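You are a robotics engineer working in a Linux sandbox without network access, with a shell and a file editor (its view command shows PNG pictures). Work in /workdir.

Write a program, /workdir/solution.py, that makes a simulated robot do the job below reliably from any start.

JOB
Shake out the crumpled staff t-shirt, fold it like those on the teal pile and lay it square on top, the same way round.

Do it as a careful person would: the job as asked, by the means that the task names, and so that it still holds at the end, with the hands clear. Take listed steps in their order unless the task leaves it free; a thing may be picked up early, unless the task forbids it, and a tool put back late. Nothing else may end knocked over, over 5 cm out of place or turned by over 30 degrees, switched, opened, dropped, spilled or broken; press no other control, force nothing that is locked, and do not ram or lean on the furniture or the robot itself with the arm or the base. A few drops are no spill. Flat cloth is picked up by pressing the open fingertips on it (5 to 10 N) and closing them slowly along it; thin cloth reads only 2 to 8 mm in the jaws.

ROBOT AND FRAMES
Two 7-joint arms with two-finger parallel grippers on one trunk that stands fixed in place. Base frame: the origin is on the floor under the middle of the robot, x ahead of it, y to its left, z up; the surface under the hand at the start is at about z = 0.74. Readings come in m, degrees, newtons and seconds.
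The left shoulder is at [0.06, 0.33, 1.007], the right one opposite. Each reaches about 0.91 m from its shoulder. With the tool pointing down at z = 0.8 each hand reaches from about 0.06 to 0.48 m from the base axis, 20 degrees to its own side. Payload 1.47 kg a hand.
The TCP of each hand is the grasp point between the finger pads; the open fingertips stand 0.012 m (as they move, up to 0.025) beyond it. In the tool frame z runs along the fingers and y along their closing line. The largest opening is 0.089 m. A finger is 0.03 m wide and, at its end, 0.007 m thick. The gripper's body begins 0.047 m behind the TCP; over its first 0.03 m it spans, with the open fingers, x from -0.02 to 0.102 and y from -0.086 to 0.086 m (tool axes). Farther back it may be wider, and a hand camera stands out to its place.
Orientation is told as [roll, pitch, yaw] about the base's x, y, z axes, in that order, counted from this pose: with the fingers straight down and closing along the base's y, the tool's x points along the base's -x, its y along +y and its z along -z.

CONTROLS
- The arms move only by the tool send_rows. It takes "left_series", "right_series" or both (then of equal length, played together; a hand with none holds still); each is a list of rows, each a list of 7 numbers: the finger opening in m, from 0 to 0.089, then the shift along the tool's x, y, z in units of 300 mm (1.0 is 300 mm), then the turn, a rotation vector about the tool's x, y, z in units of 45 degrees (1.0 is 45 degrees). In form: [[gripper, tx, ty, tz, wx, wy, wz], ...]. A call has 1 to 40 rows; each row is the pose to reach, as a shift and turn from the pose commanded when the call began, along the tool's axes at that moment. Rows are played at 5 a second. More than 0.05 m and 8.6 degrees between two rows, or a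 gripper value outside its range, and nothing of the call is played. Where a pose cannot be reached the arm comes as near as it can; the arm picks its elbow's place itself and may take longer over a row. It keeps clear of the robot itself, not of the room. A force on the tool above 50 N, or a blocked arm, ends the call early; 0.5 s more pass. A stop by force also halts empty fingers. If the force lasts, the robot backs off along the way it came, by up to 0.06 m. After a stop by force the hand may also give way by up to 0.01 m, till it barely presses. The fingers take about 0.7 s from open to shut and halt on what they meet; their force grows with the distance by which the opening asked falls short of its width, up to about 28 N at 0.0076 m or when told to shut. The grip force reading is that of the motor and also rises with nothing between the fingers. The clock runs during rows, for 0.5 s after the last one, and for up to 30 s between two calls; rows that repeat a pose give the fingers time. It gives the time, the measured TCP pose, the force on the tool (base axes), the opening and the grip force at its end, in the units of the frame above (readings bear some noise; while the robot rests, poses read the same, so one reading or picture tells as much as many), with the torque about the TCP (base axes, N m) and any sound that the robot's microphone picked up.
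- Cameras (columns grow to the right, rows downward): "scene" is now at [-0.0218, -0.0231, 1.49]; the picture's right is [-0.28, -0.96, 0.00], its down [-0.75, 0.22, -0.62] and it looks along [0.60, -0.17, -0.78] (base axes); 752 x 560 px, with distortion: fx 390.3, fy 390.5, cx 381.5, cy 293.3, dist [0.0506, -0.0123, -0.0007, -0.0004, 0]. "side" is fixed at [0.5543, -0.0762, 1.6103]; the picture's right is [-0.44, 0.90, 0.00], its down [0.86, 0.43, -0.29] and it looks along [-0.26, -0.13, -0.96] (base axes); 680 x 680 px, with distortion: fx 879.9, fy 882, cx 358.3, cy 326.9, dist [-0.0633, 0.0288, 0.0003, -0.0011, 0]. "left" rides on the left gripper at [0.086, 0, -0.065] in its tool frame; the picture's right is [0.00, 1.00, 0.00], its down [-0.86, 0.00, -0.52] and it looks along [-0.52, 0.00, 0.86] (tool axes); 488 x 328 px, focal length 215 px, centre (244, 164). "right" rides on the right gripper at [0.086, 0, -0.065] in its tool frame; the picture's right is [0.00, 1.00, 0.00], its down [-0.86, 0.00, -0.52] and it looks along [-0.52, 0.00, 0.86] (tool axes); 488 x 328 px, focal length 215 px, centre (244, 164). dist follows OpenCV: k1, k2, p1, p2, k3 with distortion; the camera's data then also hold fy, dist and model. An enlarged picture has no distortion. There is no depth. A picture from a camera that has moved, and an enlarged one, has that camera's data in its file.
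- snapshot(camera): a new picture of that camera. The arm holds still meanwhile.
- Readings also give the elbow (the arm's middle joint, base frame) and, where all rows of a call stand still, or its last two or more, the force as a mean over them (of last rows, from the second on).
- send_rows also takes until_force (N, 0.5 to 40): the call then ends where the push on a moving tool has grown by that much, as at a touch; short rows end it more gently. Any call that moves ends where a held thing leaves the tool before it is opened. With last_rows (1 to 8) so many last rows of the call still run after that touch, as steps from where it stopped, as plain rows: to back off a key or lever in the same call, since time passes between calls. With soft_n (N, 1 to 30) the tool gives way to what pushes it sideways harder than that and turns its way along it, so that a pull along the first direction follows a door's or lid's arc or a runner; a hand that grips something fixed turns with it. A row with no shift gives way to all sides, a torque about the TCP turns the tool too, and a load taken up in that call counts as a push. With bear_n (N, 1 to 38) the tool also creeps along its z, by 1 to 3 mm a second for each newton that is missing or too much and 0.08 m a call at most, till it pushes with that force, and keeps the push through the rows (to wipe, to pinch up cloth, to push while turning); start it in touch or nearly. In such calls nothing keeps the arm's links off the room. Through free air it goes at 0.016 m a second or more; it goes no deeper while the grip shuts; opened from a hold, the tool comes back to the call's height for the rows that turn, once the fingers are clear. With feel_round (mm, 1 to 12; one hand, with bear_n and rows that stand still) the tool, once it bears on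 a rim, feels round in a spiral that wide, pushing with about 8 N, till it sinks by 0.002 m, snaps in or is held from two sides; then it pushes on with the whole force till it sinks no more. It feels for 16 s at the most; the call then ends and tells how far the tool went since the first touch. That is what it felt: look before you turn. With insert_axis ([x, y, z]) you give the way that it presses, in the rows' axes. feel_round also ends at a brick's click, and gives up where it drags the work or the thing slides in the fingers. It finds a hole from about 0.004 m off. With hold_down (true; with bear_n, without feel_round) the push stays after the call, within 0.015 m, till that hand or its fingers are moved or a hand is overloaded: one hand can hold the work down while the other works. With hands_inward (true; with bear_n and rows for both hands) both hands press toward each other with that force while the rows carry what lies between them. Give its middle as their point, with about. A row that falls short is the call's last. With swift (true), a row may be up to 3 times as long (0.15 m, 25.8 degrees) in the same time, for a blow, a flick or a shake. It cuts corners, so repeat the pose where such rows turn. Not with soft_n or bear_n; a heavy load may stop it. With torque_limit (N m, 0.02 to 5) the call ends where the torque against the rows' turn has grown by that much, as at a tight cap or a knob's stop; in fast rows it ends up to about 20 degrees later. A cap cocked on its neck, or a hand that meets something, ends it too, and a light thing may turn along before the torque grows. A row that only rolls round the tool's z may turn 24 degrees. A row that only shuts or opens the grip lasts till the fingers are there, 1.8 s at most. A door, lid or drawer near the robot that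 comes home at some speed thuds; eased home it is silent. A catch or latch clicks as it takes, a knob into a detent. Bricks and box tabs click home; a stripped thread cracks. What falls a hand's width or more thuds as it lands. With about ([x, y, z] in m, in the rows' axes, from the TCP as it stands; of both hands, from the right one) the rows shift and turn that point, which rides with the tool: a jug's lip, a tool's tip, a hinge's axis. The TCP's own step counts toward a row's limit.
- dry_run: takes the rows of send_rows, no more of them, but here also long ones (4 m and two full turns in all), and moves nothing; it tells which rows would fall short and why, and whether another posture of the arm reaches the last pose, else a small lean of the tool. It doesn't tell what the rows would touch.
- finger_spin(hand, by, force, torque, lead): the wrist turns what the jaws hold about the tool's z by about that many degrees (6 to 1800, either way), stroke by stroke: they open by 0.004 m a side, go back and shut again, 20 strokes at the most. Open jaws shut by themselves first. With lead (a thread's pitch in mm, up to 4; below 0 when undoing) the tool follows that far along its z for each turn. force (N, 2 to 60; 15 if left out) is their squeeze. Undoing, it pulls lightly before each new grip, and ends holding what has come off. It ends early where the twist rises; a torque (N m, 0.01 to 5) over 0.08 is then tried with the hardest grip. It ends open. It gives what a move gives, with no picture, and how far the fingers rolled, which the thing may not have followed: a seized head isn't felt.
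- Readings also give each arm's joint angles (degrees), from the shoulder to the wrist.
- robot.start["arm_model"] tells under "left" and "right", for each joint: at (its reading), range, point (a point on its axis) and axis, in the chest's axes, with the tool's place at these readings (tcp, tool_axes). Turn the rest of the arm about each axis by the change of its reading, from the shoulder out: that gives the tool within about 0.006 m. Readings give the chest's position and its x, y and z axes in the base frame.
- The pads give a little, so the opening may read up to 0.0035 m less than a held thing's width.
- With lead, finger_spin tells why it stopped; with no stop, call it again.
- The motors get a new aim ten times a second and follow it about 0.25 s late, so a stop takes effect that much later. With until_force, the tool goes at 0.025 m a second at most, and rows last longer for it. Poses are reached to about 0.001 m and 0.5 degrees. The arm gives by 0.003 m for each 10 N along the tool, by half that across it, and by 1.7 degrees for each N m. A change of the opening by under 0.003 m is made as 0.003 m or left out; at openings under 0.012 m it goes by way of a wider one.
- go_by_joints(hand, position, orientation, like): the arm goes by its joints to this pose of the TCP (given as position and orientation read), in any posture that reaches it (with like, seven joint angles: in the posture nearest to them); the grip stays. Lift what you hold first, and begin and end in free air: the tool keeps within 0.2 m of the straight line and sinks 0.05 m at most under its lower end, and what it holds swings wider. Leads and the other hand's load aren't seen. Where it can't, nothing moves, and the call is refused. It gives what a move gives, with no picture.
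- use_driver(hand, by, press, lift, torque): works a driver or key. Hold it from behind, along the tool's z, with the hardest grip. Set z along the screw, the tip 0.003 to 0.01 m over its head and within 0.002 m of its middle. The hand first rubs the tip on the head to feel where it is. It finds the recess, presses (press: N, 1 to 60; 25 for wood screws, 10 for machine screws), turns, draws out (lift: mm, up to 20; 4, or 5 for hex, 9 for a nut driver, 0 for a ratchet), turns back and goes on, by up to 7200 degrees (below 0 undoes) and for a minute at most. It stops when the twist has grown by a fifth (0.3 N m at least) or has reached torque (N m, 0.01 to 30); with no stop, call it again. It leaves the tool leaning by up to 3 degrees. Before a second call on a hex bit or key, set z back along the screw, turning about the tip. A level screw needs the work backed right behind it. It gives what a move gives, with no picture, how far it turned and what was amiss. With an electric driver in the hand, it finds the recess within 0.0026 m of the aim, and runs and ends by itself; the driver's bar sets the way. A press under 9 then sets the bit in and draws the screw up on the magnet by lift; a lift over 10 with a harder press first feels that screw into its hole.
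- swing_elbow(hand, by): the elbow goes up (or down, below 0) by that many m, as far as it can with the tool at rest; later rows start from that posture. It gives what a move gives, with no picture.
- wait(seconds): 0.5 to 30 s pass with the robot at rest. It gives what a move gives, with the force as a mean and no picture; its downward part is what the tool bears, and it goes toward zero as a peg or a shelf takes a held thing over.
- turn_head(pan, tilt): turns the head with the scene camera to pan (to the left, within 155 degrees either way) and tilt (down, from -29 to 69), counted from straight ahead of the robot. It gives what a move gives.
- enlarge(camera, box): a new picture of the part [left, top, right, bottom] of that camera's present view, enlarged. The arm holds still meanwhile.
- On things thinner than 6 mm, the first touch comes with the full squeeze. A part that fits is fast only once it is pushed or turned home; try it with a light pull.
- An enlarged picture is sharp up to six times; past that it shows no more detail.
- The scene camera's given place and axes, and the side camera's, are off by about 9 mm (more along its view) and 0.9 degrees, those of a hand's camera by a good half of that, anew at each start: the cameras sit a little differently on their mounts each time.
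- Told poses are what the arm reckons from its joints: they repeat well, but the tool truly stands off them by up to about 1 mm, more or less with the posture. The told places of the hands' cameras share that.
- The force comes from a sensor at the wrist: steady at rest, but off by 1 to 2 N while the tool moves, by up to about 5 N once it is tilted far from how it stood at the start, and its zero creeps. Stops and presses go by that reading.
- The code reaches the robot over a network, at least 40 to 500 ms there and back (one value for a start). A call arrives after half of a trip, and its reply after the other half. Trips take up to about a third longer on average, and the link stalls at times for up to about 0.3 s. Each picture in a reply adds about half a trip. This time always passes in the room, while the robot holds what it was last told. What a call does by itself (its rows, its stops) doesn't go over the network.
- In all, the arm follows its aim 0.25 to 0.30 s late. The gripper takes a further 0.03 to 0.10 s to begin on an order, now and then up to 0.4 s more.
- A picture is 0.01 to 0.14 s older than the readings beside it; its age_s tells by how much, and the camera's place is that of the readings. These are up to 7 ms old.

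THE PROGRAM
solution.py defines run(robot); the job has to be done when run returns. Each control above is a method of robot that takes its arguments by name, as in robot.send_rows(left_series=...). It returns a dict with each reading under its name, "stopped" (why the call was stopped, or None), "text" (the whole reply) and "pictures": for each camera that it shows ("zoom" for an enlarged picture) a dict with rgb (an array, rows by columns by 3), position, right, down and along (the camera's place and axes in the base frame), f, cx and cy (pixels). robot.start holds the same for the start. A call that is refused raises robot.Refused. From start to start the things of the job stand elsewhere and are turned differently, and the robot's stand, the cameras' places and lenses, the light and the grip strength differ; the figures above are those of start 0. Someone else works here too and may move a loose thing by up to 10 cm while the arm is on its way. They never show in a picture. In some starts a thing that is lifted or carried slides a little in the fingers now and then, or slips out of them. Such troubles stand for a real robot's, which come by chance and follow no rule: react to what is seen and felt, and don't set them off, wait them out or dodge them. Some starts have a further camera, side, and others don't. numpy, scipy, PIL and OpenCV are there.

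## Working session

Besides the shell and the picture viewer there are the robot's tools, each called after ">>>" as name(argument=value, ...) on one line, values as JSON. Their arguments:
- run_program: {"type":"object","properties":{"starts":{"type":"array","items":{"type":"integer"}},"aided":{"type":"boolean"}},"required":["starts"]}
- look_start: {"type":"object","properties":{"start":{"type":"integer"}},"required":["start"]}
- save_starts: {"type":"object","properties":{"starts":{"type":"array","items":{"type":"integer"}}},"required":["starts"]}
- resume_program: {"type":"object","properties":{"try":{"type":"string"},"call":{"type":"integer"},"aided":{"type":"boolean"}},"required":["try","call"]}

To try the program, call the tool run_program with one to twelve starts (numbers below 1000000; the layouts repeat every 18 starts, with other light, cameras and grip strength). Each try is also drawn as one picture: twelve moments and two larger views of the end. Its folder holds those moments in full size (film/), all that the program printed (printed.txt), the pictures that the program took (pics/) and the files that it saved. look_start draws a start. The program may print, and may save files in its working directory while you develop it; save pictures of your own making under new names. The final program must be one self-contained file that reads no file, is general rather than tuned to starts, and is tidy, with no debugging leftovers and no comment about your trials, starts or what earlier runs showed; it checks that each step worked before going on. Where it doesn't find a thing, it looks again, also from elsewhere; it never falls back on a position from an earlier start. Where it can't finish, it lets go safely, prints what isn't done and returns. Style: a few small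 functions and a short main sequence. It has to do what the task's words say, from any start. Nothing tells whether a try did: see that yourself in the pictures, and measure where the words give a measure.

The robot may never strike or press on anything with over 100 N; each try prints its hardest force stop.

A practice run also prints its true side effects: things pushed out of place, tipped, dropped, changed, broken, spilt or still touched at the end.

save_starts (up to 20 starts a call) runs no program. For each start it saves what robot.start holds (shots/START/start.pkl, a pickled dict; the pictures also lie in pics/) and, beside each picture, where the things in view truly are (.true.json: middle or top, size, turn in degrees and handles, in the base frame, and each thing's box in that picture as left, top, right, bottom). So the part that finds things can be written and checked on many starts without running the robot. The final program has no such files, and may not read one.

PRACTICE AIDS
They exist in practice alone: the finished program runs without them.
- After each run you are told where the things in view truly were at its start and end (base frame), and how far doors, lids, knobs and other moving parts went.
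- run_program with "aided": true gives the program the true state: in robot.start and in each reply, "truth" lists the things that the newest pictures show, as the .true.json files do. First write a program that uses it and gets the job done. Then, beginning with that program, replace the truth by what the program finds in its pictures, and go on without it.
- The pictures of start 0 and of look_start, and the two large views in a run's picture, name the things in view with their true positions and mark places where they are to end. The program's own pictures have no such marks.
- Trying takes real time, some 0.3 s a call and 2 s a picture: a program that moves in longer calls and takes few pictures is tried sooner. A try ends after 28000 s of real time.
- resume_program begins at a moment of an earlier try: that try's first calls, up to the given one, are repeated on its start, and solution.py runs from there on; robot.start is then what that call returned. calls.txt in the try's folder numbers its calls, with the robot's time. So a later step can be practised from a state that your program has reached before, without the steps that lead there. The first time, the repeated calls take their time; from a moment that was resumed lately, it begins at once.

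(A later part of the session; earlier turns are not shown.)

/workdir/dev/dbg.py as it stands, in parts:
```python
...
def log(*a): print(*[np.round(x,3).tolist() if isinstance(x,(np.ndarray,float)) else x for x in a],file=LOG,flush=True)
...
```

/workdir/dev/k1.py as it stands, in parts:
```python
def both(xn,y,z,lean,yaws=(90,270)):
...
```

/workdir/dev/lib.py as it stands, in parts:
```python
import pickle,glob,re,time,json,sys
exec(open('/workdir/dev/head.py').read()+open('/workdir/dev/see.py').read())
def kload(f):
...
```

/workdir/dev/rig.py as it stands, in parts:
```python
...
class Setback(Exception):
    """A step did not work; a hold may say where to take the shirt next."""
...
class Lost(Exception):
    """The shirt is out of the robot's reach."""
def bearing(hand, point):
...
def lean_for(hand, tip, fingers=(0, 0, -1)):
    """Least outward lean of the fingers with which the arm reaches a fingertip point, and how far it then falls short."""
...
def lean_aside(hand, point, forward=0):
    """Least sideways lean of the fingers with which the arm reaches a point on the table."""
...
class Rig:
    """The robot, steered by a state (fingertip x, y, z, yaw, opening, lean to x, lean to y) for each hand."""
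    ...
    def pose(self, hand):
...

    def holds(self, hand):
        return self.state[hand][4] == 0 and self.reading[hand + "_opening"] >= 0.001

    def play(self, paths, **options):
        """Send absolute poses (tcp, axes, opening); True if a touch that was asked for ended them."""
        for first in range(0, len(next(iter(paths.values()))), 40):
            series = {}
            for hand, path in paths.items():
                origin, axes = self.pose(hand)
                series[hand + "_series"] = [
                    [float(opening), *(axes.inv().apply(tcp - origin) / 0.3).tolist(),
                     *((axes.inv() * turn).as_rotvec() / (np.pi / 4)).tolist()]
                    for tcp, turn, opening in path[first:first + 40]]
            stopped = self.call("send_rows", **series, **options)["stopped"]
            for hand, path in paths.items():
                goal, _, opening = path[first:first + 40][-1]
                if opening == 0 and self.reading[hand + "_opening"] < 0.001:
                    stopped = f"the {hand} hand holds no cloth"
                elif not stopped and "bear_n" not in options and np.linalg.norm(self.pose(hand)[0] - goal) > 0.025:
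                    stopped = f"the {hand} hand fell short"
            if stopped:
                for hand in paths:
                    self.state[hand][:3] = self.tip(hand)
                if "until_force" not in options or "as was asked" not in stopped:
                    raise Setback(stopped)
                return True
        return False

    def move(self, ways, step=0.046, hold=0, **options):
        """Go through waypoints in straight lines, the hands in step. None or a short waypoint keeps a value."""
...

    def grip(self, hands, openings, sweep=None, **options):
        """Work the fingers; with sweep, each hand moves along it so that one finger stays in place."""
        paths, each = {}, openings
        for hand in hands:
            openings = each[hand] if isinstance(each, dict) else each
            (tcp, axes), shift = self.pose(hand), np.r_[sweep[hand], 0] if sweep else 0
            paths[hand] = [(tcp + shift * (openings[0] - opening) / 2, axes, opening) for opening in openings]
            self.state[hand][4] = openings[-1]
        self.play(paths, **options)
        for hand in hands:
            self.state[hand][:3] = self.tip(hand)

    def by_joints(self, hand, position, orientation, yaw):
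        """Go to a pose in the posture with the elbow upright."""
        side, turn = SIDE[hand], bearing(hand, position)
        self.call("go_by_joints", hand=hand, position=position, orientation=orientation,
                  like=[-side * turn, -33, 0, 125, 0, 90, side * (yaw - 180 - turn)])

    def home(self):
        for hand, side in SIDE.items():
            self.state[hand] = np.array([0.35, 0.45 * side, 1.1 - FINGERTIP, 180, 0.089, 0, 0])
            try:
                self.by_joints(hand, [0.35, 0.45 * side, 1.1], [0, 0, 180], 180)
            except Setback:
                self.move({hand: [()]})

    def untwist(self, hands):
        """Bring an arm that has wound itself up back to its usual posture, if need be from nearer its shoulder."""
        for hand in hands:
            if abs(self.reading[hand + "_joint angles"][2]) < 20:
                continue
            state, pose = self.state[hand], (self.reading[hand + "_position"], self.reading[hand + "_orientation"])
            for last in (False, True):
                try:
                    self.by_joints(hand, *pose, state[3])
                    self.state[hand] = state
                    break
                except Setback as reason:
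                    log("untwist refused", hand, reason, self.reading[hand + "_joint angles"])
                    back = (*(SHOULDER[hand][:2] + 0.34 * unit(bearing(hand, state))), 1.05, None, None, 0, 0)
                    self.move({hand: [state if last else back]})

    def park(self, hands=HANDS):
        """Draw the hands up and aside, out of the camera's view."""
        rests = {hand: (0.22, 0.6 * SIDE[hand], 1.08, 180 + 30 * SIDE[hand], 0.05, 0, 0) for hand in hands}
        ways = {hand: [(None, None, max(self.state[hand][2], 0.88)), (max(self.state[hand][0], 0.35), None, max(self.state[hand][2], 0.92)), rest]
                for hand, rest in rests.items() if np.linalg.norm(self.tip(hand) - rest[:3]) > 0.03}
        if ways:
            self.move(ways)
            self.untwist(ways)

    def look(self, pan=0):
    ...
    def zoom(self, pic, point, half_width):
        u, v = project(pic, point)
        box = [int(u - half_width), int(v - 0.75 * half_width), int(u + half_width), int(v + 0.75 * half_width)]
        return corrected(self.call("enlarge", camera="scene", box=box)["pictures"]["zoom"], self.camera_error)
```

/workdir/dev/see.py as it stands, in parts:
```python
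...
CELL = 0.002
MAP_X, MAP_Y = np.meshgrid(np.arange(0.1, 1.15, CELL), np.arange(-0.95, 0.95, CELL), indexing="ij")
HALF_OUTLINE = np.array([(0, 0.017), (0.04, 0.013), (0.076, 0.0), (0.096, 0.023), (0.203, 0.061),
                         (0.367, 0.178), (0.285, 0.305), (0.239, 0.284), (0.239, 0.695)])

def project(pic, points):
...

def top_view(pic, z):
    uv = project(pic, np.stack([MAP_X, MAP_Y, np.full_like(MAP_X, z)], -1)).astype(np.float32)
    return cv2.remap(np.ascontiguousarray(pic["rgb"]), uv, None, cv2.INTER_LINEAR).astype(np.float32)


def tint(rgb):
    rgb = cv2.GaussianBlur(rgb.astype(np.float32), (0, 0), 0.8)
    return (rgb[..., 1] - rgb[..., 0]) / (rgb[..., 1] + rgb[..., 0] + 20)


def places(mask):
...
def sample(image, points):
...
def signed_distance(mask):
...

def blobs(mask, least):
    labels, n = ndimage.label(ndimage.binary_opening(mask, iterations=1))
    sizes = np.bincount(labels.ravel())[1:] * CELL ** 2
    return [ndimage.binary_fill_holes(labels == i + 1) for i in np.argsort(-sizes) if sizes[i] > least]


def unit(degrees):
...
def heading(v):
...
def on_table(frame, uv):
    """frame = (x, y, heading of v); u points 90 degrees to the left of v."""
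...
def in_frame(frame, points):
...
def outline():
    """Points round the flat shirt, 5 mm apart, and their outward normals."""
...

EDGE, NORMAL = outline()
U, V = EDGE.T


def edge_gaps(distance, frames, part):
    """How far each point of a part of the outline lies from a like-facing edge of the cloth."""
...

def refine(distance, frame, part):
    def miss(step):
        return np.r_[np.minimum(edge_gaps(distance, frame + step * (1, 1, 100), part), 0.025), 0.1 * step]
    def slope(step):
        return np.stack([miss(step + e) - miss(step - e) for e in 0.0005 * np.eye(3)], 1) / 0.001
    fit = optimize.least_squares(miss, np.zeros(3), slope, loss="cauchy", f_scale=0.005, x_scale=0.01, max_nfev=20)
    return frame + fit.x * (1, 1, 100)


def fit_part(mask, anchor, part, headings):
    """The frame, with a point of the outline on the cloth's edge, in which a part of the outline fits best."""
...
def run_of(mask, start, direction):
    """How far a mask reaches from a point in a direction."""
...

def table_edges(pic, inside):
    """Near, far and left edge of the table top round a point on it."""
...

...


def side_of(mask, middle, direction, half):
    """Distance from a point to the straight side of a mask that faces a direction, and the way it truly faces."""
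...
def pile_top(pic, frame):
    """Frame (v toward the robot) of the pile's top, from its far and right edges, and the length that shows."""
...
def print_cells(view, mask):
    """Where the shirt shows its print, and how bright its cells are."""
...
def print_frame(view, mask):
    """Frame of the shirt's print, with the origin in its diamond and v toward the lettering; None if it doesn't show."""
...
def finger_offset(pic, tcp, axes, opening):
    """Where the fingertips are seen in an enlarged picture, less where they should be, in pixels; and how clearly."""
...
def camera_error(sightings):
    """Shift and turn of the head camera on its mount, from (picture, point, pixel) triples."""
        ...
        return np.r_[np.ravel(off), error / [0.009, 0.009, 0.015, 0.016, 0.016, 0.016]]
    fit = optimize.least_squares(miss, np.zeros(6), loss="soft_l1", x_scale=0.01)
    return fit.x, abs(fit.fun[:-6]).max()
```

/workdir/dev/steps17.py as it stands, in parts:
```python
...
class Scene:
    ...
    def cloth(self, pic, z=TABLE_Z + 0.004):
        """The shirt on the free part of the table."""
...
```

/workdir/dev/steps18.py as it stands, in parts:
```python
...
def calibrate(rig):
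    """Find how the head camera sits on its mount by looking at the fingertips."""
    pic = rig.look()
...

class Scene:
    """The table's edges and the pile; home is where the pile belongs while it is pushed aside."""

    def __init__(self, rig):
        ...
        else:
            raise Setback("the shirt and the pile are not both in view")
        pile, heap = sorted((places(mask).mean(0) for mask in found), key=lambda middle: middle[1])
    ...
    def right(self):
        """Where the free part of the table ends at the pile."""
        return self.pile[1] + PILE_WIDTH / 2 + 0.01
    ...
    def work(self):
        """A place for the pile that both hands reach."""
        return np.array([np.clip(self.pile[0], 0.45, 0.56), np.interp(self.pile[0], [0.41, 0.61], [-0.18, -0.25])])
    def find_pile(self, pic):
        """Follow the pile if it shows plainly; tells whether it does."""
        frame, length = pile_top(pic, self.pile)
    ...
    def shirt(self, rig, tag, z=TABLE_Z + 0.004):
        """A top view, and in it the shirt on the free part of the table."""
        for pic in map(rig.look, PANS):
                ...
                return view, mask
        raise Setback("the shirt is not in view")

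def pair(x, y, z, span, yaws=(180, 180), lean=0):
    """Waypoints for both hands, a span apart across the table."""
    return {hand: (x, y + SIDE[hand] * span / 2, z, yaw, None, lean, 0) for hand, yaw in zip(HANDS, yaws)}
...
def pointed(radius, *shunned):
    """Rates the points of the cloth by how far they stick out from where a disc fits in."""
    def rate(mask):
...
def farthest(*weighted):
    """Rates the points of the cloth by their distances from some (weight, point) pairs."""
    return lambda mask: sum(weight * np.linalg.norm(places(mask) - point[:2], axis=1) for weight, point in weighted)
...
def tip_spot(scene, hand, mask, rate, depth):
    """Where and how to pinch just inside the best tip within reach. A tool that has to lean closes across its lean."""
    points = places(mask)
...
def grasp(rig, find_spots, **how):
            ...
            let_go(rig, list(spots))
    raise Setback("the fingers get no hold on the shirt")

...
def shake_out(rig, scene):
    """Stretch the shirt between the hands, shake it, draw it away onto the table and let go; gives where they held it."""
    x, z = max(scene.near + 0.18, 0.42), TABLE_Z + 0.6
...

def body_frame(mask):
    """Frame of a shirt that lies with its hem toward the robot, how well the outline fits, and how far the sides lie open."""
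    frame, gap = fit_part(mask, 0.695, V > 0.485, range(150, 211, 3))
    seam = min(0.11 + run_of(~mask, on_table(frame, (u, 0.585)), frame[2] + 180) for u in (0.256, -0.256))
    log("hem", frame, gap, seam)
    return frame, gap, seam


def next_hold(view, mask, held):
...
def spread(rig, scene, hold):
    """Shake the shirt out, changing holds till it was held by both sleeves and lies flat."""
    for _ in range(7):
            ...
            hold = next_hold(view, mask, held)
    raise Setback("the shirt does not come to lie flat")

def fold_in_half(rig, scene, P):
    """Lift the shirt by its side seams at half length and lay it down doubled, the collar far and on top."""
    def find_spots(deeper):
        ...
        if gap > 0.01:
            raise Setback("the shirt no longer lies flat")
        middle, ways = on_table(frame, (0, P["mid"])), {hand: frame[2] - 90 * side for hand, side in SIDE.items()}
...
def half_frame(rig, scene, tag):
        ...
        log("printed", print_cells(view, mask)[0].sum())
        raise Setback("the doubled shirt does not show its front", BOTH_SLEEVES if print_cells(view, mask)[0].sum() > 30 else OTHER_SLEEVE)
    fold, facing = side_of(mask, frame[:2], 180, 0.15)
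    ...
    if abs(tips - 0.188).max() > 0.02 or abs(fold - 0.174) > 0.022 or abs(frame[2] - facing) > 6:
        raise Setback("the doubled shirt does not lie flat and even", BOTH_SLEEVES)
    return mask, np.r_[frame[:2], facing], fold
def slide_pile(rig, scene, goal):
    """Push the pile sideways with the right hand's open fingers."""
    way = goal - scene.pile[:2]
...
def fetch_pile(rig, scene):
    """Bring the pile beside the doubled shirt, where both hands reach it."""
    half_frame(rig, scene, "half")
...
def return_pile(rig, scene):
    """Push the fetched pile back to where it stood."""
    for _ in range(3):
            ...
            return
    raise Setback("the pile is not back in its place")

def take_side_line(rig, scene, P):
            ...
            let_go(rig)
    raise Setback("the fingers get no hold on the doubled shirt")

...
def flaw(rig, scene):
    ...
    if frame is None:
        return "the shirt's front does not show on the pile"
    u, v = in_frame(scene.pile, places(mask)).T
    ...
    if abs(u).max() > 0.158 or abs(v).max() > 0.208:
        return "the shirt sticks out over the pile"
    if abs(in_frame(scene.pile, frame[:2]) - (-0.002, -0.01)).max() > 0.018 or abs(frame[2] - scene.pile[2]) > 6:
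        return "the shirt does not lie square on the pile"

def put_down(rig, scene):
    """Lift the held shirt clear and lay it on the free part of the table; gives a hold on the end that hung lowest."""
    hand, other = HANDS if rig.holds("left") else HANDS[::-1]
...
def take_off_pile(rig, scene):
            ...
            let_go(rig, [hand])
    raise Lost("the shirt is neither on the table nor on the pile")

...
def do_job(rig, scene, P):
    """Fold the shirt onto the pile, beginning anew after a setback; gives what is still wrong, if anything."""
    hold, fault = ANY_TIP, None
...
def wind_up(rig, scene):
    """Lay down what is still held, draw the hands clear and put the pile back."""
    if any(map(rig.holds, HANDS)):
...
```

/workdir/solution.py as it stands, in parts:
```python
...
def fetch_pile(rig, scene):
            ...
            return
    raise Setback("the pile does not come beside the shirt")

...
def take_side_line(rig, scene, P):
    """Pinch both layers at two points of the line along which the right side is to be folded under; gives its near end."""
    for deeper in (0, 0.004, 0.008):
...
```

```bash
cd /workdir/dev; for f in head see rig steps dbg; do cp $f.py ${f}22.py; done
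cat > head.py <<'E'
"""Shake out the t-shirt, fold it and lay it on the pile.

The shirt is shaken and passed from tip to tip till it hangs by both sleeves and can be laid out flat. It is doubled
at half length and then draped onto the pile in such a way that both sides come to lie under the middle. For this
the pile is pushed within reach of both hands, and back afterwards.
"""
from contextlib import suppress

import cv2
import numpy as np
from scipy import interpolate, ndimage, optimize
from scipy.spatial.transform import Rotation as Rot, Slerp

HANDS = ("left", "right")
SIDE = {"left": 1, "right": -1}
SHOULDER = {hand: np.array([0.06, 0.33 * SIDE[hand], 1.007]) for hand in HANDS}
DOWN = Rot.from_matrix(np.diag([-1.0, 1.0, -1.0]))
ARM_LENGTH, WRIST_OFFSET, WRIST_LENGTH, FINGERTIP = 0.635, 0.076, 0.247, 0.024
TABLE_Z, PILE_Z, PILE_WIDTH, PILE_LENGTH = 0.74, 0.779, 0.262, 0.333
CROSS_CREASE, SIDE_CREASE = 0.369, 0.146  # from the collar and from the middle line
PANS = (0, 25, -25)
ATTEMPTS, PATIENCE = 8, 1500

E
python3 - <<'E'
s=open('/workdir/dev/see22.py').read()
s=s.replace('''    fit = optimize.least_squares(miss, np.zeros(6), loss="soft_l1", x_scale=0.01)
    return fit.x, abs(fit.fun[:-6]).max()
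''','''    return optimize.least_squares(miss, np.zeros(6), loss="soft_l1", x_scale=0.01).x
''')
s=s.replace('''def tint(rgb):
''','''def tint(rgb):
    """Above 0.06 on teal cloth, below 0.04 on the table."""
''')
s=s.replace('''def top_view(pic, z):
''','''def top_view(pic, z):
    """The picture as a map of the plane at height z."""
''')
s=s.replace('''def blobs(mask, least):
''','''def blobs(mask, least):
    """The connected parts of a mask above an area, the largest first."""
''')
s=s.replace('''MAP_X, MAP_Y = np.meshgrid(np.arange(0.1, 1.15, CELL), np.arange(-0.95, 0.95, CELL), indexing="ij")
''','''MAP_X, MAP_Y = np.meshgrid(np.arange(0.1, 1.15, CELL), np.arange(-0.95, 0.95, CELL), indexing="ij")
# Half of the flat shirt, from the neck round the sleeve to the hem: u from its middle line, v from its collar.
''')
s=s.replace('''EDGE, NORMAL = outline()
U, V = EDGE.T
''','''EDGE, NORMAL = outline()
''')
s=s.replace('''def refine(distance, frame, part):
    def miss(step):
        return np.r_[np.minimum(edge_gaps(distance, frame + step * (1, 1, 100), part), 0.025), 0.1 * step]
    def slope''','''def refine(distance, frame, part):
    def miss(step):
        return np.r_[np.minimum(edge_gaps(distance, frame + step * (1, 1, 100), part), 0.025), 0.1 * step]

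    def slope''')
s=s.replace('''def table_edges(pic, inside):''','''def body_frame(mask):
    """Frame of a shirt that lies with its hem toward the robot, how far the outline is off, and how far the sides lie open."""
    frame, gap = fit_part(mask, HALF_OUTLINE[-1, 1], EDGE[:, 1] > 0.485, range(150, 211, 3))
    seam = min(0.11 + run_of(~mask, on_table(frame, (u, 0.585)), frame[2] + 180) for u in (0.256, -0.256))
    return frame, gap, seam


def table_edges(pic, inside):''')
open('/workdir/dev/see.py','w').write(s)

s=open('/workdir/dev/rig22.py').read()
s=s.replace('''    def holds(self, hand):
        return self.state[hand][4] == 0 and self.reading[hand + "_opening"] >= 0.001
''','''    def opening(self, hand):
        return self.reading[hand + "_opening"]

    def holds(self, hand):
        return self.state[hand][4] == 0 and 0.001 <= self.opening(hand) < 0.02
''')
s=s.replace('''                if opening == 0 and self.reading[hand + "_opening"] < 0.001:
''','''                if opening == 0 and not self.holds(hand):
''')
a=s.index('    def grip(self'); b=s.index('    def by_joints')
s=s[:a]+'''    def grip(self, openings, **options):
        """Work the fingers through a series of openings for each hand."""
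        for hand, series in openings.items():
            self.state[hand][4] = series[-1]
        self.play({hand: [(*self.pose(hand), opening) for opening in series] for hand, series in openings.items()}, **options)
        for hand in openings:
            self.state[hand][:3] = self.tip(hand)

'''+s[b:]
s=s.replace('''                except Setback as reason:
                    log("untwist refused", hand, reason, self.reading[hand + "_joint angles"])
''','''                except Setback:
''')
s=s.replace('''        u, v = project(pic, point)
        box = [int(u - half_width), int(v - 0.75 * half_width), int(u + half_width), int(v + 0.75 * half_width)]
''','''        half = np.array([half_width, 0.75 * half_width])
        middle = np.clip(project(pic, point), half, pic["rgb"].shape[1::-1] - half)
        box = np.r_[middle - half, middle + half].astype(int).tolist()
''')
s=s.replace('''    """Send absolute poses (tcp, axes, opening); True if a touch that was asked for ended them."""''','''    """Send absolute poses (tcp, axes, opening) and check the outcome; True if a touch that was asked for ended them."""''')
s=s.replace('''        ways = {hand: [(None, None, max(self.state[hand][2], 0.88)), (max(self.state[hand][0], 0.35), None, max(self.state[hand][2], 0.92)), rest]
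                for hand, rest in rests.items() if np.linalg.norm(self.tip(hand) - rest[:3]) > 0.03}
''','''        ways = {}
        for hand in hands:
            x, _, z = self.state[hand][:3]
            rest = (0.22, 0.6 * SIDE[hand], 1.08, 180 + 30 * SIDE[hand], 0.05, 0, 0)
            if np.linalg.norm(self.tip(hand) - rest[:3]) > 0.03:
                ways[hand] = [(None, None, max(z, 0.88)), (max(x, 0.35), None, max(z, 0.92)), rest]
''').replace('''        rests = {hand: (0.22, 0.6 * SIDE[hand], 1.08, 180 + 30 * SIDE[hand], 0.05, 0, 0) for hand in hands}
''','')
open('/workdir/dev/rig.py','w').write(s)
E
cat > steps.py <<'E'


# ---------------------------------------------------------------- the table
def calibrate(rig):
    """Find how the head camera sits on its mount by looking at the fingertips."""
    pic = rig.look()
    sightings = []
    for x, y in ((0.34, 0.2), (0.58, 0.2)):
        rig.move({hand: [(x, y * side, 0.93, 180 + 25 * side, 0.089)] for hand, side in SIDE.items()})
        for hand in HANDS:
            tcp, axes = rig.pose(hand)
            zoom = rig.zoom(pic, rig.tip(hand), 60)
            offset, contrast = finger_offset(zoom, tcp, axes.as_matrix(), rig.opening(hand))
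            if contrast > 0.15:
                sightings.append((zoom, rig.tip(hand), project(zoom, rig.tip(hand)) + offset))
    error = camera_error(sightings)
    if abs(error).max() < 0.06:
        rig.camera_error = error
    rig.park()


class Scene:
    """The table's edges and the pile; home is where the pile belongs while it is pushed aside."""

    def __init__(self, rig):
        self.home = None
        for pic in map(rig.look, PANS):
            found = blobs(tint(top_view(pic, PILE_Z)) > 0.06, 0.01)[:2]
            if len(found) == 2:
                break
        else:
            raise Setback("the shirt and the pile are not both in view")
        pile, heap = sorted((places(mask).mean(0) for mask in found), key=lambda middle: middle[1])
        self.pile, _ = pile_top(pic, np.r_[pile, 180])
        self.near, self.far, self.left = table_edges(pic, heap)

    @property
    def right(self):
        """Where the free part of the table ends at the pile."""
        return self.pile[1] + PILE_WIDTH / 2 + 0.01

    @property
    def work(self):
        """A place for the pile that both hands reach."""
        return np.array([np.clip(self.pile[0], 0.45, 0.56), np.interp(self.pile[0], [0.41, 0.61], [-0.18, -0.25])])

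    def roomy(self, points):
        """Which points on the table leave room for a hand beside the pile and the wall."""
        x, y = points.T
        return (x > self.near) & (x < self.far - 0.04) & (y > self.right + 0.045 * (x < self.pile[0] + 0.22)) & (y < self.left)

    def find_pile(self, pic):
        """Follow the pile if it shows plainly; tells whether it does."""
        frame, length = pile_top(pic, self.pile)
        plain = -0.08 < length - PILE_LENGTH < 0.015 and abs(frame[2] - self.pile[2]) < 15
        if plain:
            self.pile = frame
        return plain

    def shirt(self, rig, z=TABLE_Z + 0.004):
        """A top view, and in it the shirt on the free part of the table."""
        for pic in map(rig.look, PANS):
            if rig.pan == 0:
                self.find_pile(pic)
            view = top_view(pic, z)
            free = ((MAP_Y > self.right + 0.005) | (MAP_X > self.pile[0] + 0.26)) & (MAP_Y < self.left + 0.1)
            for mask in blobs((tint(view) > 0.06) & free, 0.005):
                if MAP_Y[mask].max() > self.right + 0.08:
                    return view, mask
        raise Setback("the shirt is not in view")


# ---------------------------------------------------------------- taking hold
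def pair(x, y, z, span, yaws=(180, 180), lean=0):
    """Waypoints for both hands, a span apart across the table."""
    return {hand: (x, y + SIDE[hand] * span / 2, z, yaw, None, lean, 0) for hand, yaw in zip(HANDS, yaws)}


def together(rig, *pairs, **options):
    return rig.move({hand: [both[hand] for both in pairs] for hand in HANDS}, **options)


def let_go(rig, hands=HANDS, opening=0.06):
    rig.grip({hand: [opening] for hand in hands})
    rig.park(hands)


def pinch(rig, spots, z=TABLE_Z + 0.012, run_up=0):
    """Press the open fingers on the cloth and close them; a spot is (point, yaw, opening, lean to x, lean to y)."""
    ahead = max(0.36 - min(spot[0][0] for spot in spots.values()), -run_up)
    rig.move({hand: [(min(x + ahead, 0.7), y, z + 0.12, *rest)] for hand, ((x, y), *rest) in spots.items()})
    rig.untwist(spots)
    rig.move({hand: [(x - run_up, y, z + 0.04), (None, None, z)] + [(), (x, y)] * bool(run_up)
              for hand, ((x, y), *_) in spots.items()}, step=0.02 if run_up else 0.046)
    rig.grip({hand: spot[2] * np.array([1, 1, 1, 1, 0.66, 0.33, 0]) for hand, spot in spots.items()}, bear_n=7)


def grasp(rig, find_spots, **how):
    """Pinch where a fresh look says; after a miss or a thin hold, let go, look again and pinch farther in."""
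    for deeper in (0, 0.008, 0.02):
        spots = find_spots(deeper)
        with suppress(Setback):
            pinch(rig, spots, **how)
            if min(map(rig.opening, spots)) > 0.002:
                return
        let_go(rig, list(spots))
    raise Setback("the fingers get no hold on the shirt")


def pointed(radius, *shunned):
    """Rates the points of the cloth by how far they stick out from where a disc fits in."""
    def rate(mask):
        out = ndimage.distance_transform_edt(ndimage.distance_transform_edt(mask) * CELL <= radius)[mask] * CELL - radius
        return out - sum(np.linalg.norm(places(mask) - point, axis=1) < 0.22 for point in shunned)
    return rate


def farthest(*weighted):
    """Rates the points of the cloth by their distances from some (weight, point) pairs."""
    return lambda mask: sum(weight * np.linalg.norm(places(mask) - point[:2], axis=1) for weight, point in weighted)


# A hold tells for each hand that is to take the shirt how to rate the points of the cloth.
ANY_TIP = {"left": pointed(0.04)}
BOTH_SLEEVES = {hand: farthest((1, np.array([0, -10 * side]))) for hand, side in SIDE.items()}
LEFT_SLEEVE, OTHER_SLEEVE = ({"left": BOTH_SLEEVES[hand]} for hand in HANDS)


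def tip_spot(scene, hand, mask, rate, depth):
    """Where and how to pinch just inside the best tip within reach. A tool that has to lean closes across its lean."""
    points = places(mask)
    roomy = scene.roomy(points)
    tip = points[np.argmax(rate(mask) - 10 * ~roomy - 5 * (np.linalg.norm(points - SHOULDER[hand][:2], axis=1) > 0.9))]
    inward = heading((points - tip)[roomy & (np.linalg.norm(points - tip, axis=1) < 0.05)].sum(0))
    point = tip + depth * unit(inward)
    off_wall = np.interp(scene.far - point[0], [0.07, 0.17], [45, 0])
    turn = 0 if off_wall else bearing(hand, point)
    if not off_wall and lean_for(hand, np.r_[point, TABLE_Z])[0].magnitude() < 0.03:
        turn += (inward + 90 - turn) % 180 - 90
    return point, 180 + turn, 0.05 if hand == "left" else 0.038, off_wall, 0


def take(rig, scene, hold):
    def find_spots(deeper):
        _, mask = scene.shirt(rig)
        return {hand: tip_spot(scene, hand, mask, rate, 0.02 + deeper) for hand, rate in hold.items()}
    grasp(rig, find_spots)


# ---------------------------------------------------------------- shaking out
def draw_out(rig, scene):
    """Hang the shirt from the left hand, shake it, lay it out as a rope and take its other end."""
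    high = np.array([max(scene.near + 0.15, 0.42), scene.right + 0.17, 1.53])
    while lean_for("left", high)[1] > -0.01 and high[1] < SHOULDER["left"][1]:
        high[1] += 0.01
    x, y, z = high
    rig.move({"left": [(None, None, max(rig.state["left"][2], 0.95)), (x, y + 0.2, 1.3, 180, None, 0, 0), high]})
    rig.move({"left": [(x, y + 0.02, z - 0.07), high] * 2}, step=0.08, swift=True, hold=3)
    rig.move({"left": [(x, y + 0.1, z - 0.07), (x, y + 0.68, 0.9)]})
    take(rig, scene, {"right": farthest((1, rig.tip("left")))})


def shake_out(rig, scene):
    """Stretch the shirt between the hands, shake it, draw it away onto the table and let go; gives where they held it."""
    x, z = max(scene.near + 0.18, 0.42), TABLE_Z + 0.6
    y = min(np.clip(0.2, scene.right + 0.35, scene.right + 0.43), scene.left - 0.27)
    span = min(rig.span() - 0.02, 0.7)
    together(rig, {hand: (None, None, 0.9) for hand in HANDS}, pair(x, y, z, span))
    together(rig, pair(x, y, z, 0.82), until_force=3.5)
    span = rig.span() - 0.015
    together(rig, *[pair(x + dx, y, z + dx / 2, span - 0.02) for dx in (0.06, -0.06, 0.06, -0.06, 0)], step=0.14, swift=True)
    end = max(scene.near + 0.45, 0.8)
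    start = max(end - 0.58, 0.26)
    together(rig, pair(start, y, z, span), hold=4)
    together(rig, pair(start + 0.14, y, TABLE_Z + 0.47, span), pair(end - 0.04, y, TABLE_Z + 0.06, span, lean=30),
             pair(end, y, TABLE_Z + 0.018, span, lean=30))
    held = {hand: rig.tip(hand)[:2] for hand in HANDS}
    let_go(rig)
    return held


def next_hold(view, mask, held):
    """A hold that leads on to one by both sleeves with the shirt's front up.

    Laid by a sleeve and the opposite hem corner, the shirt shows its other sleeve as a tip with a notch beside it,
    and the print tells which sleeve is which. A tip on a straight edge is a hem corner, far from the sleeves.
    """
    free_tip = pointed(0.07, *held.values())
    if free_tip(mask).max() < 0.012:
        return ANY_TIP
    tip = places(mask)[np.argmax(free_tip(mask))]
    at_hem, at_top = sorted(HANDS, key=lambda hand: np.linalg.norm(tip - held[hand]))
    if np.linalg.norm(tip - held[at_top]) < 0.56:
        return {"left": free_tip}
    if sample(signed_distance(mask), np.linspace(tip, held[at_hem], 20)[2:-4]).max() < 0.03:
        return {"left": farthest((1, held[at_hem]), (0.45, held[at_top]))}
    held_sleeve = farthest((1, held[at_hem]), (-0.5, held[at_top]))
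    if print_cells(view, mask)[0].sum() < 30:
        return {at_top: held_sleeve, at_hem: free_tip}
    return {"left": free_tip if at_top == "left" else held_sleeve}


def spread(rig, scene, hold):
    """Shake the shirt out, changing holds till it was held by both sleeves and lies flat."""
    while rig.reading["clock"] < PATIENCE:
        if not rig.holds("left"):
            take(rig, scene, hold)
        if not rig.holds("right"):
            draw_out(rig, scene)
        held = shake_out(rig, scene)
        view, mask = scene.shirt(rig)
        _, gap, seam = body_frame(mask)
        if gap < 0.008 and seam > 0.367:
            return
        if gap < 0.012 and seam > 0.33:
            hold = LEFT_SLEEVE if hold is BOTH_SLEEVES else BOTH_SLEEVES
        else:
            hold = next_hold(view, mask, held)
    raise Setback("the shirt does not come to lie flat")


# ---------------------------------------------------------------- folding
def fold_in_half(rig, scene):
    """Lift the shirt by its side seams at half length and lay it down doubled, the collar far and on top."""
    def find_spots(deeper):
        _, mask = scene.shirt(rig)
        frame, gap, _ = body_frame(mask)
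        if gap > 0.01:
            raise Setback("the shirt no longer lies flat")
        middle, ways = on_table(frame, (0, CROSS_CREASE)), {hand: frame[2] - 90 * side for hand, side in SIDE.items()}
        return {hand: (middle + (min(run_of(mask, middle, way), 0.245) - 0.02 - deeper) * unit(way), 2 * frame[2] - way,
                       0.04 + deeper / 2, 0, 0) for hand, way in ways.items()}
    grasp(rig, find_spots, z=TABLE_Z + 0.007, run_up=0.03)
    span, fold, y = rig.span() + 0.004, max(scene.near + 0.015, 0.26), min(scene.work[1] + 0.44, scene.left - 0.25)
    start = min(fold + 0.52, 0.855, scene.far - 0.11)

    def at(x, height, slack=0):
        return pair(x, y, TABLE_Z + height, span - slack, (270, 90))
    together(rig, {hand: (None, None, TABLE_Z + 0.1) for hand in HANDS}, at(0.62, 0.45))
    together(rig, *[at(0.62 + dx, 0.45 + dx / 2, 0.01) for dx in (0.04, -0.04, 0)], step=0.1, swift=True, hold=3)
    together(rig, at(start - 0.03, 0.41), at(start, 0.39), step=[0.035, 0.015], hold=6)
    together(rig, at(start - 0.18, 0.277), at(fold + 0.06, 0.055), at(fold + 0.012, 0.015), step=[0.095, 0.046, 0.03], swift=True)
    let_go(rig, opening=0.04)


def doubled_shirt(rig, scene):
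    """The doubled shirt and its frame, with the origin on the print, if it lies front up, flat and even."""
    view, mask = scene.shirt(rig, TABLE_Z + 0.006)
    frame = print_frame(view, mask)
    if frame is None:
        front_up = print_cells(view, mask)[0].sum() > 30
        raise Setback("the doubled shirt does not show its front", BOTH_SLEEVES if front_up else OTHER_SLEEVE)
    fold, facing = side_of(mask, frame[:2], 180, 0.15)
    collar = np.array([run_of(mask, on_table(frame, (u, 0)), facing + 180) for u in (-0.076, 0.076)])
    if abs(collar - 0.188).max() > 0.02 or abs(fold - 0.18) > 0.018 or abs(frame[2] - facing) > 6:
        raise Setback("the doubled shirt does not lie flat and even", BOTH_SLEEVES)
    return mask, np.r_[frame[:2], facing]


def take_side_line(rig, scene):
    """Pinch both layers at two points of the line along which the right side is to be folded under; gives its near end."""
    for deeper in (0, 0.004, 0.008):
        mask, frame = doubled_shirt(rig, scene)
        to_fold = run_of(mask, on_table(frame, (SIDE_CREASE, 0)), frame[2])
        line = np.r_[on_table(frame, (SIDE_CREASE, to_fold)), frame[2] - 180]
        points = {"left": on_table(line, (0, 0.011 + deeper)), "right": on_table(line, (0, 0.265 - deeper))}
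        thin = HANDS
        with suppress(Setback):
            for openings in ({"left": 0.05, "right": 0.06}, {"left": 0.055, "right": 0.07}, {"left": 0.06, "right": 0.08}):
                pinch(rig, {hand: (points[hand], frame[2], openings[hand], 0, 0) for hand in thin}, TABLE_Z + 0.016)
                thin = [hand for hand in HANDS if rig.opening(hand) < 0.003]
                if not thin:
                    return line
                rig.grip({hand: [0.05] for hand in thin})
        let_go(rig)
    raise Setback("the fingers get no hold on the doubled shirt")


def fold_sides(rig, scene):
    """Hang the doubled shirt from that line and drape it to and fro on the pile, so that both sides lie under the middle."""
    line = take_side_line(rig, scene)
    inset, reach = (in_frame(line, rig.tip(hand)[:2])[1] for hand in HANDS)
    v, span = PILE_LENGTH / 2 - inset + 0.007, reach - inset + 0.002

    def at(u, height, left_lean, right_lean, lag=0, slack=0):
        return {"left": (*on_table(scene.pile, (u, v)), PILE_Z + height, scene.pile[2], None, 0, -left_lean),
                "right": (*on_table(scene.pile, (u + lag, v - span + slack)), PILE_Z + height, scene.pile[2], None, 0, right_lean)}
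    u = in_frame(scene.pile, line[:2])[0]
    rig.move({hand: [(None, None, TABLE_Z + 0.06)] for hand in HANDS}, step=0.025)
    together(rig, at(u - 0.08, 0.25, 15, 30), at(u, 0.52, 30, 30))
    together(rig, *[at(u + du, 0.52 - du / 2, 30, 30, slack=0.008) for du in (0.04, -0.04, 0.04, -0.04)], at(u, 0.52, 30, 30),
             step=0.1, swift=True, hold=3)
    together(rig, at(0.085, 0.5, 55, 60), step=0.035, hold=3)
    together(rig, at(0.03, 0.395, 45, 48), at(-0.265, 0.26, 20, 30, lag=0.044), at(-0.1, 0.235, 22, 30, lag=0.022),
             at(0.072, 0.07, 22, 33), at(0.122, 0.02, 20, 33), step=0.025)
    rig.grip({hand: [0.03] for hand in HANDS})
    rig.move({hand: [(None, None, PILE_Z + 0.1), (None, scene.pile[1] + 0.08 + 0.2 * SIDE[hand], 1.0)] for hand in HANDS})
    rig.park()


def check_fold(rig, scene):
    """See that the shirt lies on the pile front up, within its edges and with the print in its place."""
    pic = rig.zoom(rig.look(), [*scene.pile[:2], PILE_Z], 115)
    found = blobs(tint(top_view(pic, PILE_Z + 0.016)) > 0.06, 0.01)
    frame = print_frame(top_view(pic, PILE_Z + 0.021), found[0]) if found else None
    if frame is None:
        raise Setback("the shirt's front does not show on the pile")
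    if (abs(in_frame(scene.pile, places(found[0]))) > (0.158, 0.21)).any():
        raise Setback("the shirt sticks out over the pile")
    if abs(in_frame(scene.pile, frame[:2]) - (-0.002, -0.016)).max() > 0.022:
        raise Setback("the shirt does not lie square on the pile")


# ---------------------------------------------------------------- the pile
def slide_pile(rig, scene, goal):
    """Push the pile sideways with the right hand's open fingers."""
    way = goal - scene.pile[:2]
    side = np.sign(way[1])
    way[0] = np.clip(way[0], -0.15 * abs(way[1]), 0.15 * abs(way[1]))
    step = way / abs(way[1])
    touch = scene.pile[:2] + (0.012, 0) - (PILE_WIDTH / 2 + 0.025) * step

    def at(point, height=0):
        aside = lean_aside("right", point)
        return *point, TABLE_Z - 0.007 + 0.0003 * abs(aside) + height, 180 - 90 * side, 0.089, 0, aside
    rig.move({"right": [at(touch - 0.03 * step, 0.16)]})
    rig.untwist(["right"])
    rig.move({"right": [at(touch - 0.03 * step, 0.075)]})
    if not rig.move({"right": [at(touch - 0.03 * step)]}, until_force=10):
        rig.move({"right": [at(touch + share * way) for share in (0.3, 0.6, 1)]}, step=0.025)
        rig.move({"right": [at(touch + way - 0.02 * step, height) for height in (0.003, 0.16)]})
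        scene.pile[:2] += way
    rig.park(["right"])


def fetch_pile(rig, scene):
    """Bring the pile beside the doubled shirt, where both hands reach it."""
    scene.home = scene.pile[:2].copy()
    for _ in range(3):
        if abs(scene.pile[1] - scene.work[1]) > 0.02:
            slide_pile(rig, scene, scene.work)
        if scene.find_pile(rig.look()) and abs(scene.pile[1] - scene.work[1]) < 0.03:
            return
    raise Setback("the pile does not come beside the shirt")


def return_pile(rig, scene):
    """Push the fetched pile back to where it stood."""
    for _ in range(3):
        try:
            if abs(scene.pile[1] - scene.home[1]) > 0.02:
                slide_pile(rig, scene, scene.home)
        except Setback:
            rig.park(["right"])
        for mask in blobs(tint(top_view(rig.look(), TABLE_Z)) > 0.06, 0.03):
            middle = places(mask).mean(0)
            if np.linalg.norm(middle - scene.pile[:2]) < 0.2:
                scene.pile[1] = middle[1] + side_of(mask, middle, 90, 0.08)[0] - PILE_WIDTH / 2
        if abs(scene.pile[1] - scene.home[1]) < 0.03:
            scene.home = None
            return
    raise Setback("the pile is not back in its place")


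# ---------------------------------------------------------------- after a setback
def put_down(rig, scene):
    """Lift the held shirt clear and lay it on the free part of the table; gives a hold on the end that hung lowest."""
    hand, other = HANDS if rig.holds("left") else HANDS[::-1]
    let_go(rig, [other])
    x, y = max(scene.near + 0.13, 0.38), min(scene.right + 0.28, 0.2)
    rig.move({hand: [(None, None, max(rig.state[hand][2], 1.0)), (x, y, 1.45, 180, None, 0, 0)]})
    rig.move({hand: [(x + 0.03, y, 1.38), (x, y, 1.45)] * 2}, step=0.08, swift=True, hold=3)
    rig.move({hand: [(min(x + 0.35, 0.73), y, TABLE_Z + 0.08)]})
    held = rig.tip(hand)
    let_go(rig, [hand])
    return {"left": farthest((1, held))}


def take_off_pile(rig, scene):
    """Pinch the shirt where it lies on the pile, if possible by its collar."""
    hand = "left" if scene.pile[1] > -0.3 else "right"
    for point in on_table(scene.pile, [(0, -0.168), (-0.1, -0.12), (0, 0), (-0.08, 0.1), (0.08, 0.1)]):
        if np.linalg.norm(point - SHOULDER[hand][:2]) < 0.8:
            with suppress(Setback):
                return pinch(rig, {hand: (point, 180 + bearing(hand, point), 0.05, 0, 0)}, PILE_Z + 0.035)
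            let_go(rig, [hand])
    raise Lost("the shirt is neither on the table nor on the pile")


def clear_up(rig, scene, hold):
    """Get the pile into its place and the shirt beside it or into the left hand; gives the hold to go on with."""
    if rig.holds("left") and scene.home is None:
        let_go(rig, ["right"])
        return hold
    if not any(map(rig.holds, HANDS)):
        let_go(rig)
        try:
            scene.shirt(rig)
        except Setback:
            take_off_pile(rig, scene)
        else:
            if scene.home is None:
                return hold
            take(rig, scene, LEFT_SLEEVE)
    hold = put_down(rig, scene)
    if scene.home is not None:
        scene.find_pile(rig.look())
        return_pile(rig, scene)
    return hold


# ---------------------------------------------------------------- the job
def fold_onto_pile(rig, scene, hold):
    spread(rig, scene, hold)
    fold_in_half(rig, scene)
    doubled_shirt(rig, scene)
    fetch_pile(rig, scene)
    fold_sides(rig, scene)
    check_fold(rig, scene)


def keep_trying(rig, scene):
    """Fold the shirt onto the pile, beginning anew after a setback; gives what is still wrong, if anything."""
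    fault = None
    for _ in range(ATTEMPTS):
        try:
            return fold_onto_pile(rig, scene, clear_up(rig, scene, fault.hold or ANY_TIP) if fault else ANY_TIP)
        except Lost as reason:
            return reason
        except Setback as reason:
            fault = reason
        if rig.reading["clock"] > PATIENCE:
            break
    return fault


def wind_up(rig, scene):
    """Lay down what is still held, draw the hands clear and put the pile back."""
    if any(map(rig.holds, HANDS)):
        with suppress(Setback):
            put_down(rig, scene)
    let_go(rig)
    if scene.home is not None:
        return_pile(rig, scene)


def run(robot):
    rig, faults = Rig(robot), []
    try:
        rig.home()
        calibrate(rig)
        scene = Scene(rig)
        faults.append(keep_trying(rig, scene))
        wind_up(rig, scene)
    except Setback as reason:
        faults.append(reason)
        with suppress(Setback):
            let_go(rig, list(rig.state))
    print("; ".join(f"Not done: {fault}" for fault in faults if fault) or "The shirt lies folded on the pile.")
E
diff rig22.py rig.py; python3 -c "
import pyflakes" 2>&1 | tail -1
```

```text
72a73,75
>     def opening(self, hand):
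>         return self.reading[hand + "_opening"]
> 
74c77
<         return self.state[hand][4] == 0 and self.reading[hand + "_opening"] >= 0.001
---
>         return self.state[hand][4] == 0 and 0.001 <= self.opening(hand) < 0.02
77c80
<         """Send absolute poses (tcp, axes, opening); True if a touch that was asked for ended them."""
---
>         """Send absolute poses (tcp, axes, opening) and check the outcome; True if a touch that was asked for ended them."""
89c92
<                 if opening == 0 and self.reading[hand + "_opening"] < 0.001:
---
>                 if opening == 0 and not self.holds(hand):
131,140c134,139
<     def grip(self, hands, openings, sweep=None, **options):
<         """Work the fingers; with sweep, each hand moves along it so that one finger stays in place."""
<         paths, each = {}, openings
<         for hand in hands:
<             openings = each[hand] if isinstance(each, dict) else each
<             (tcp, axes), shift = self.pose(hand), np.r_[sweep[hand], 0] if sweep else 0
<             paths[hand] = [(tcp + shift * (openings[0] - opening) / 2, axes, opening) for opening in openings]
<             self.state[hand][4] = openings[-1]
<         self.play(paths, **options)
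<         for hand in hands:
---
>     def grip(self, openings, **options):
>         """Work the fingers through a series of openings for each hand."""
>         for hand, series in openings.items():
>             self.state[hand][4] = series[-1]
>         self.play({hand: [(*self.pose(hand), opening) for opening in series] for hand, series in openings.items()}, **options)
>         for hand in openings:
168,169c167
<                 except Setback as reason:
<                     log("untwist refused", hand, reason, self.reading[hand + "_joint angles"])
---
>                 except Setback:
175,177c173,178
<         rests = {hand: (0.22, 0.6 * SIDE[hand], 1.08, 180 + 30 * SIDE[hand], 0.05, 0, 0) for hand in hands}
<         ways = {hand: [(None, None, max(self.state[hand][2], 0.88)), (max(self.state[hand][0], 0.35), None, max(self.state[hand][2], 0.92)), rest]
<                 for hand, rest in rests.items() if np.linalg.norm(self.tip(hand) - rest[:3]) > 0.03}
---
>         ways = {}
>         for hand in hands:
>             x, _, z = self.state[hand][:3]
>             rest = (0.22, 0.6 * SIDE[hand], 1.08, 180 + 30 * SIDE[hand], 0.05, 0, 0)
>             if np.linalg.norm(self.tip(hand) - rest[:3]) > 0.03:
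>                 ways[hand] = [(None, None, max(z, 0.88)), (max(x, 0.35), None, max(z, 0.92)), rest]
189,190c190,192
<         u, v = project(pic, point)
<         box = [int(u - half_width), int(v - 0.75 * half_width), int(u + half_width), int(v + 0.75 * half_width)]
---
>         half = np.array([half_width, 0.75 * half_width])
>         middle = np.clip(project(pic, point), half, pic["rgb"].shape[1::-1] - half)
>         box = np.r_[middle - half, middle + half].astype(int).tolist()
ModuleNotFoundError: No module named 'pyflakes'
```

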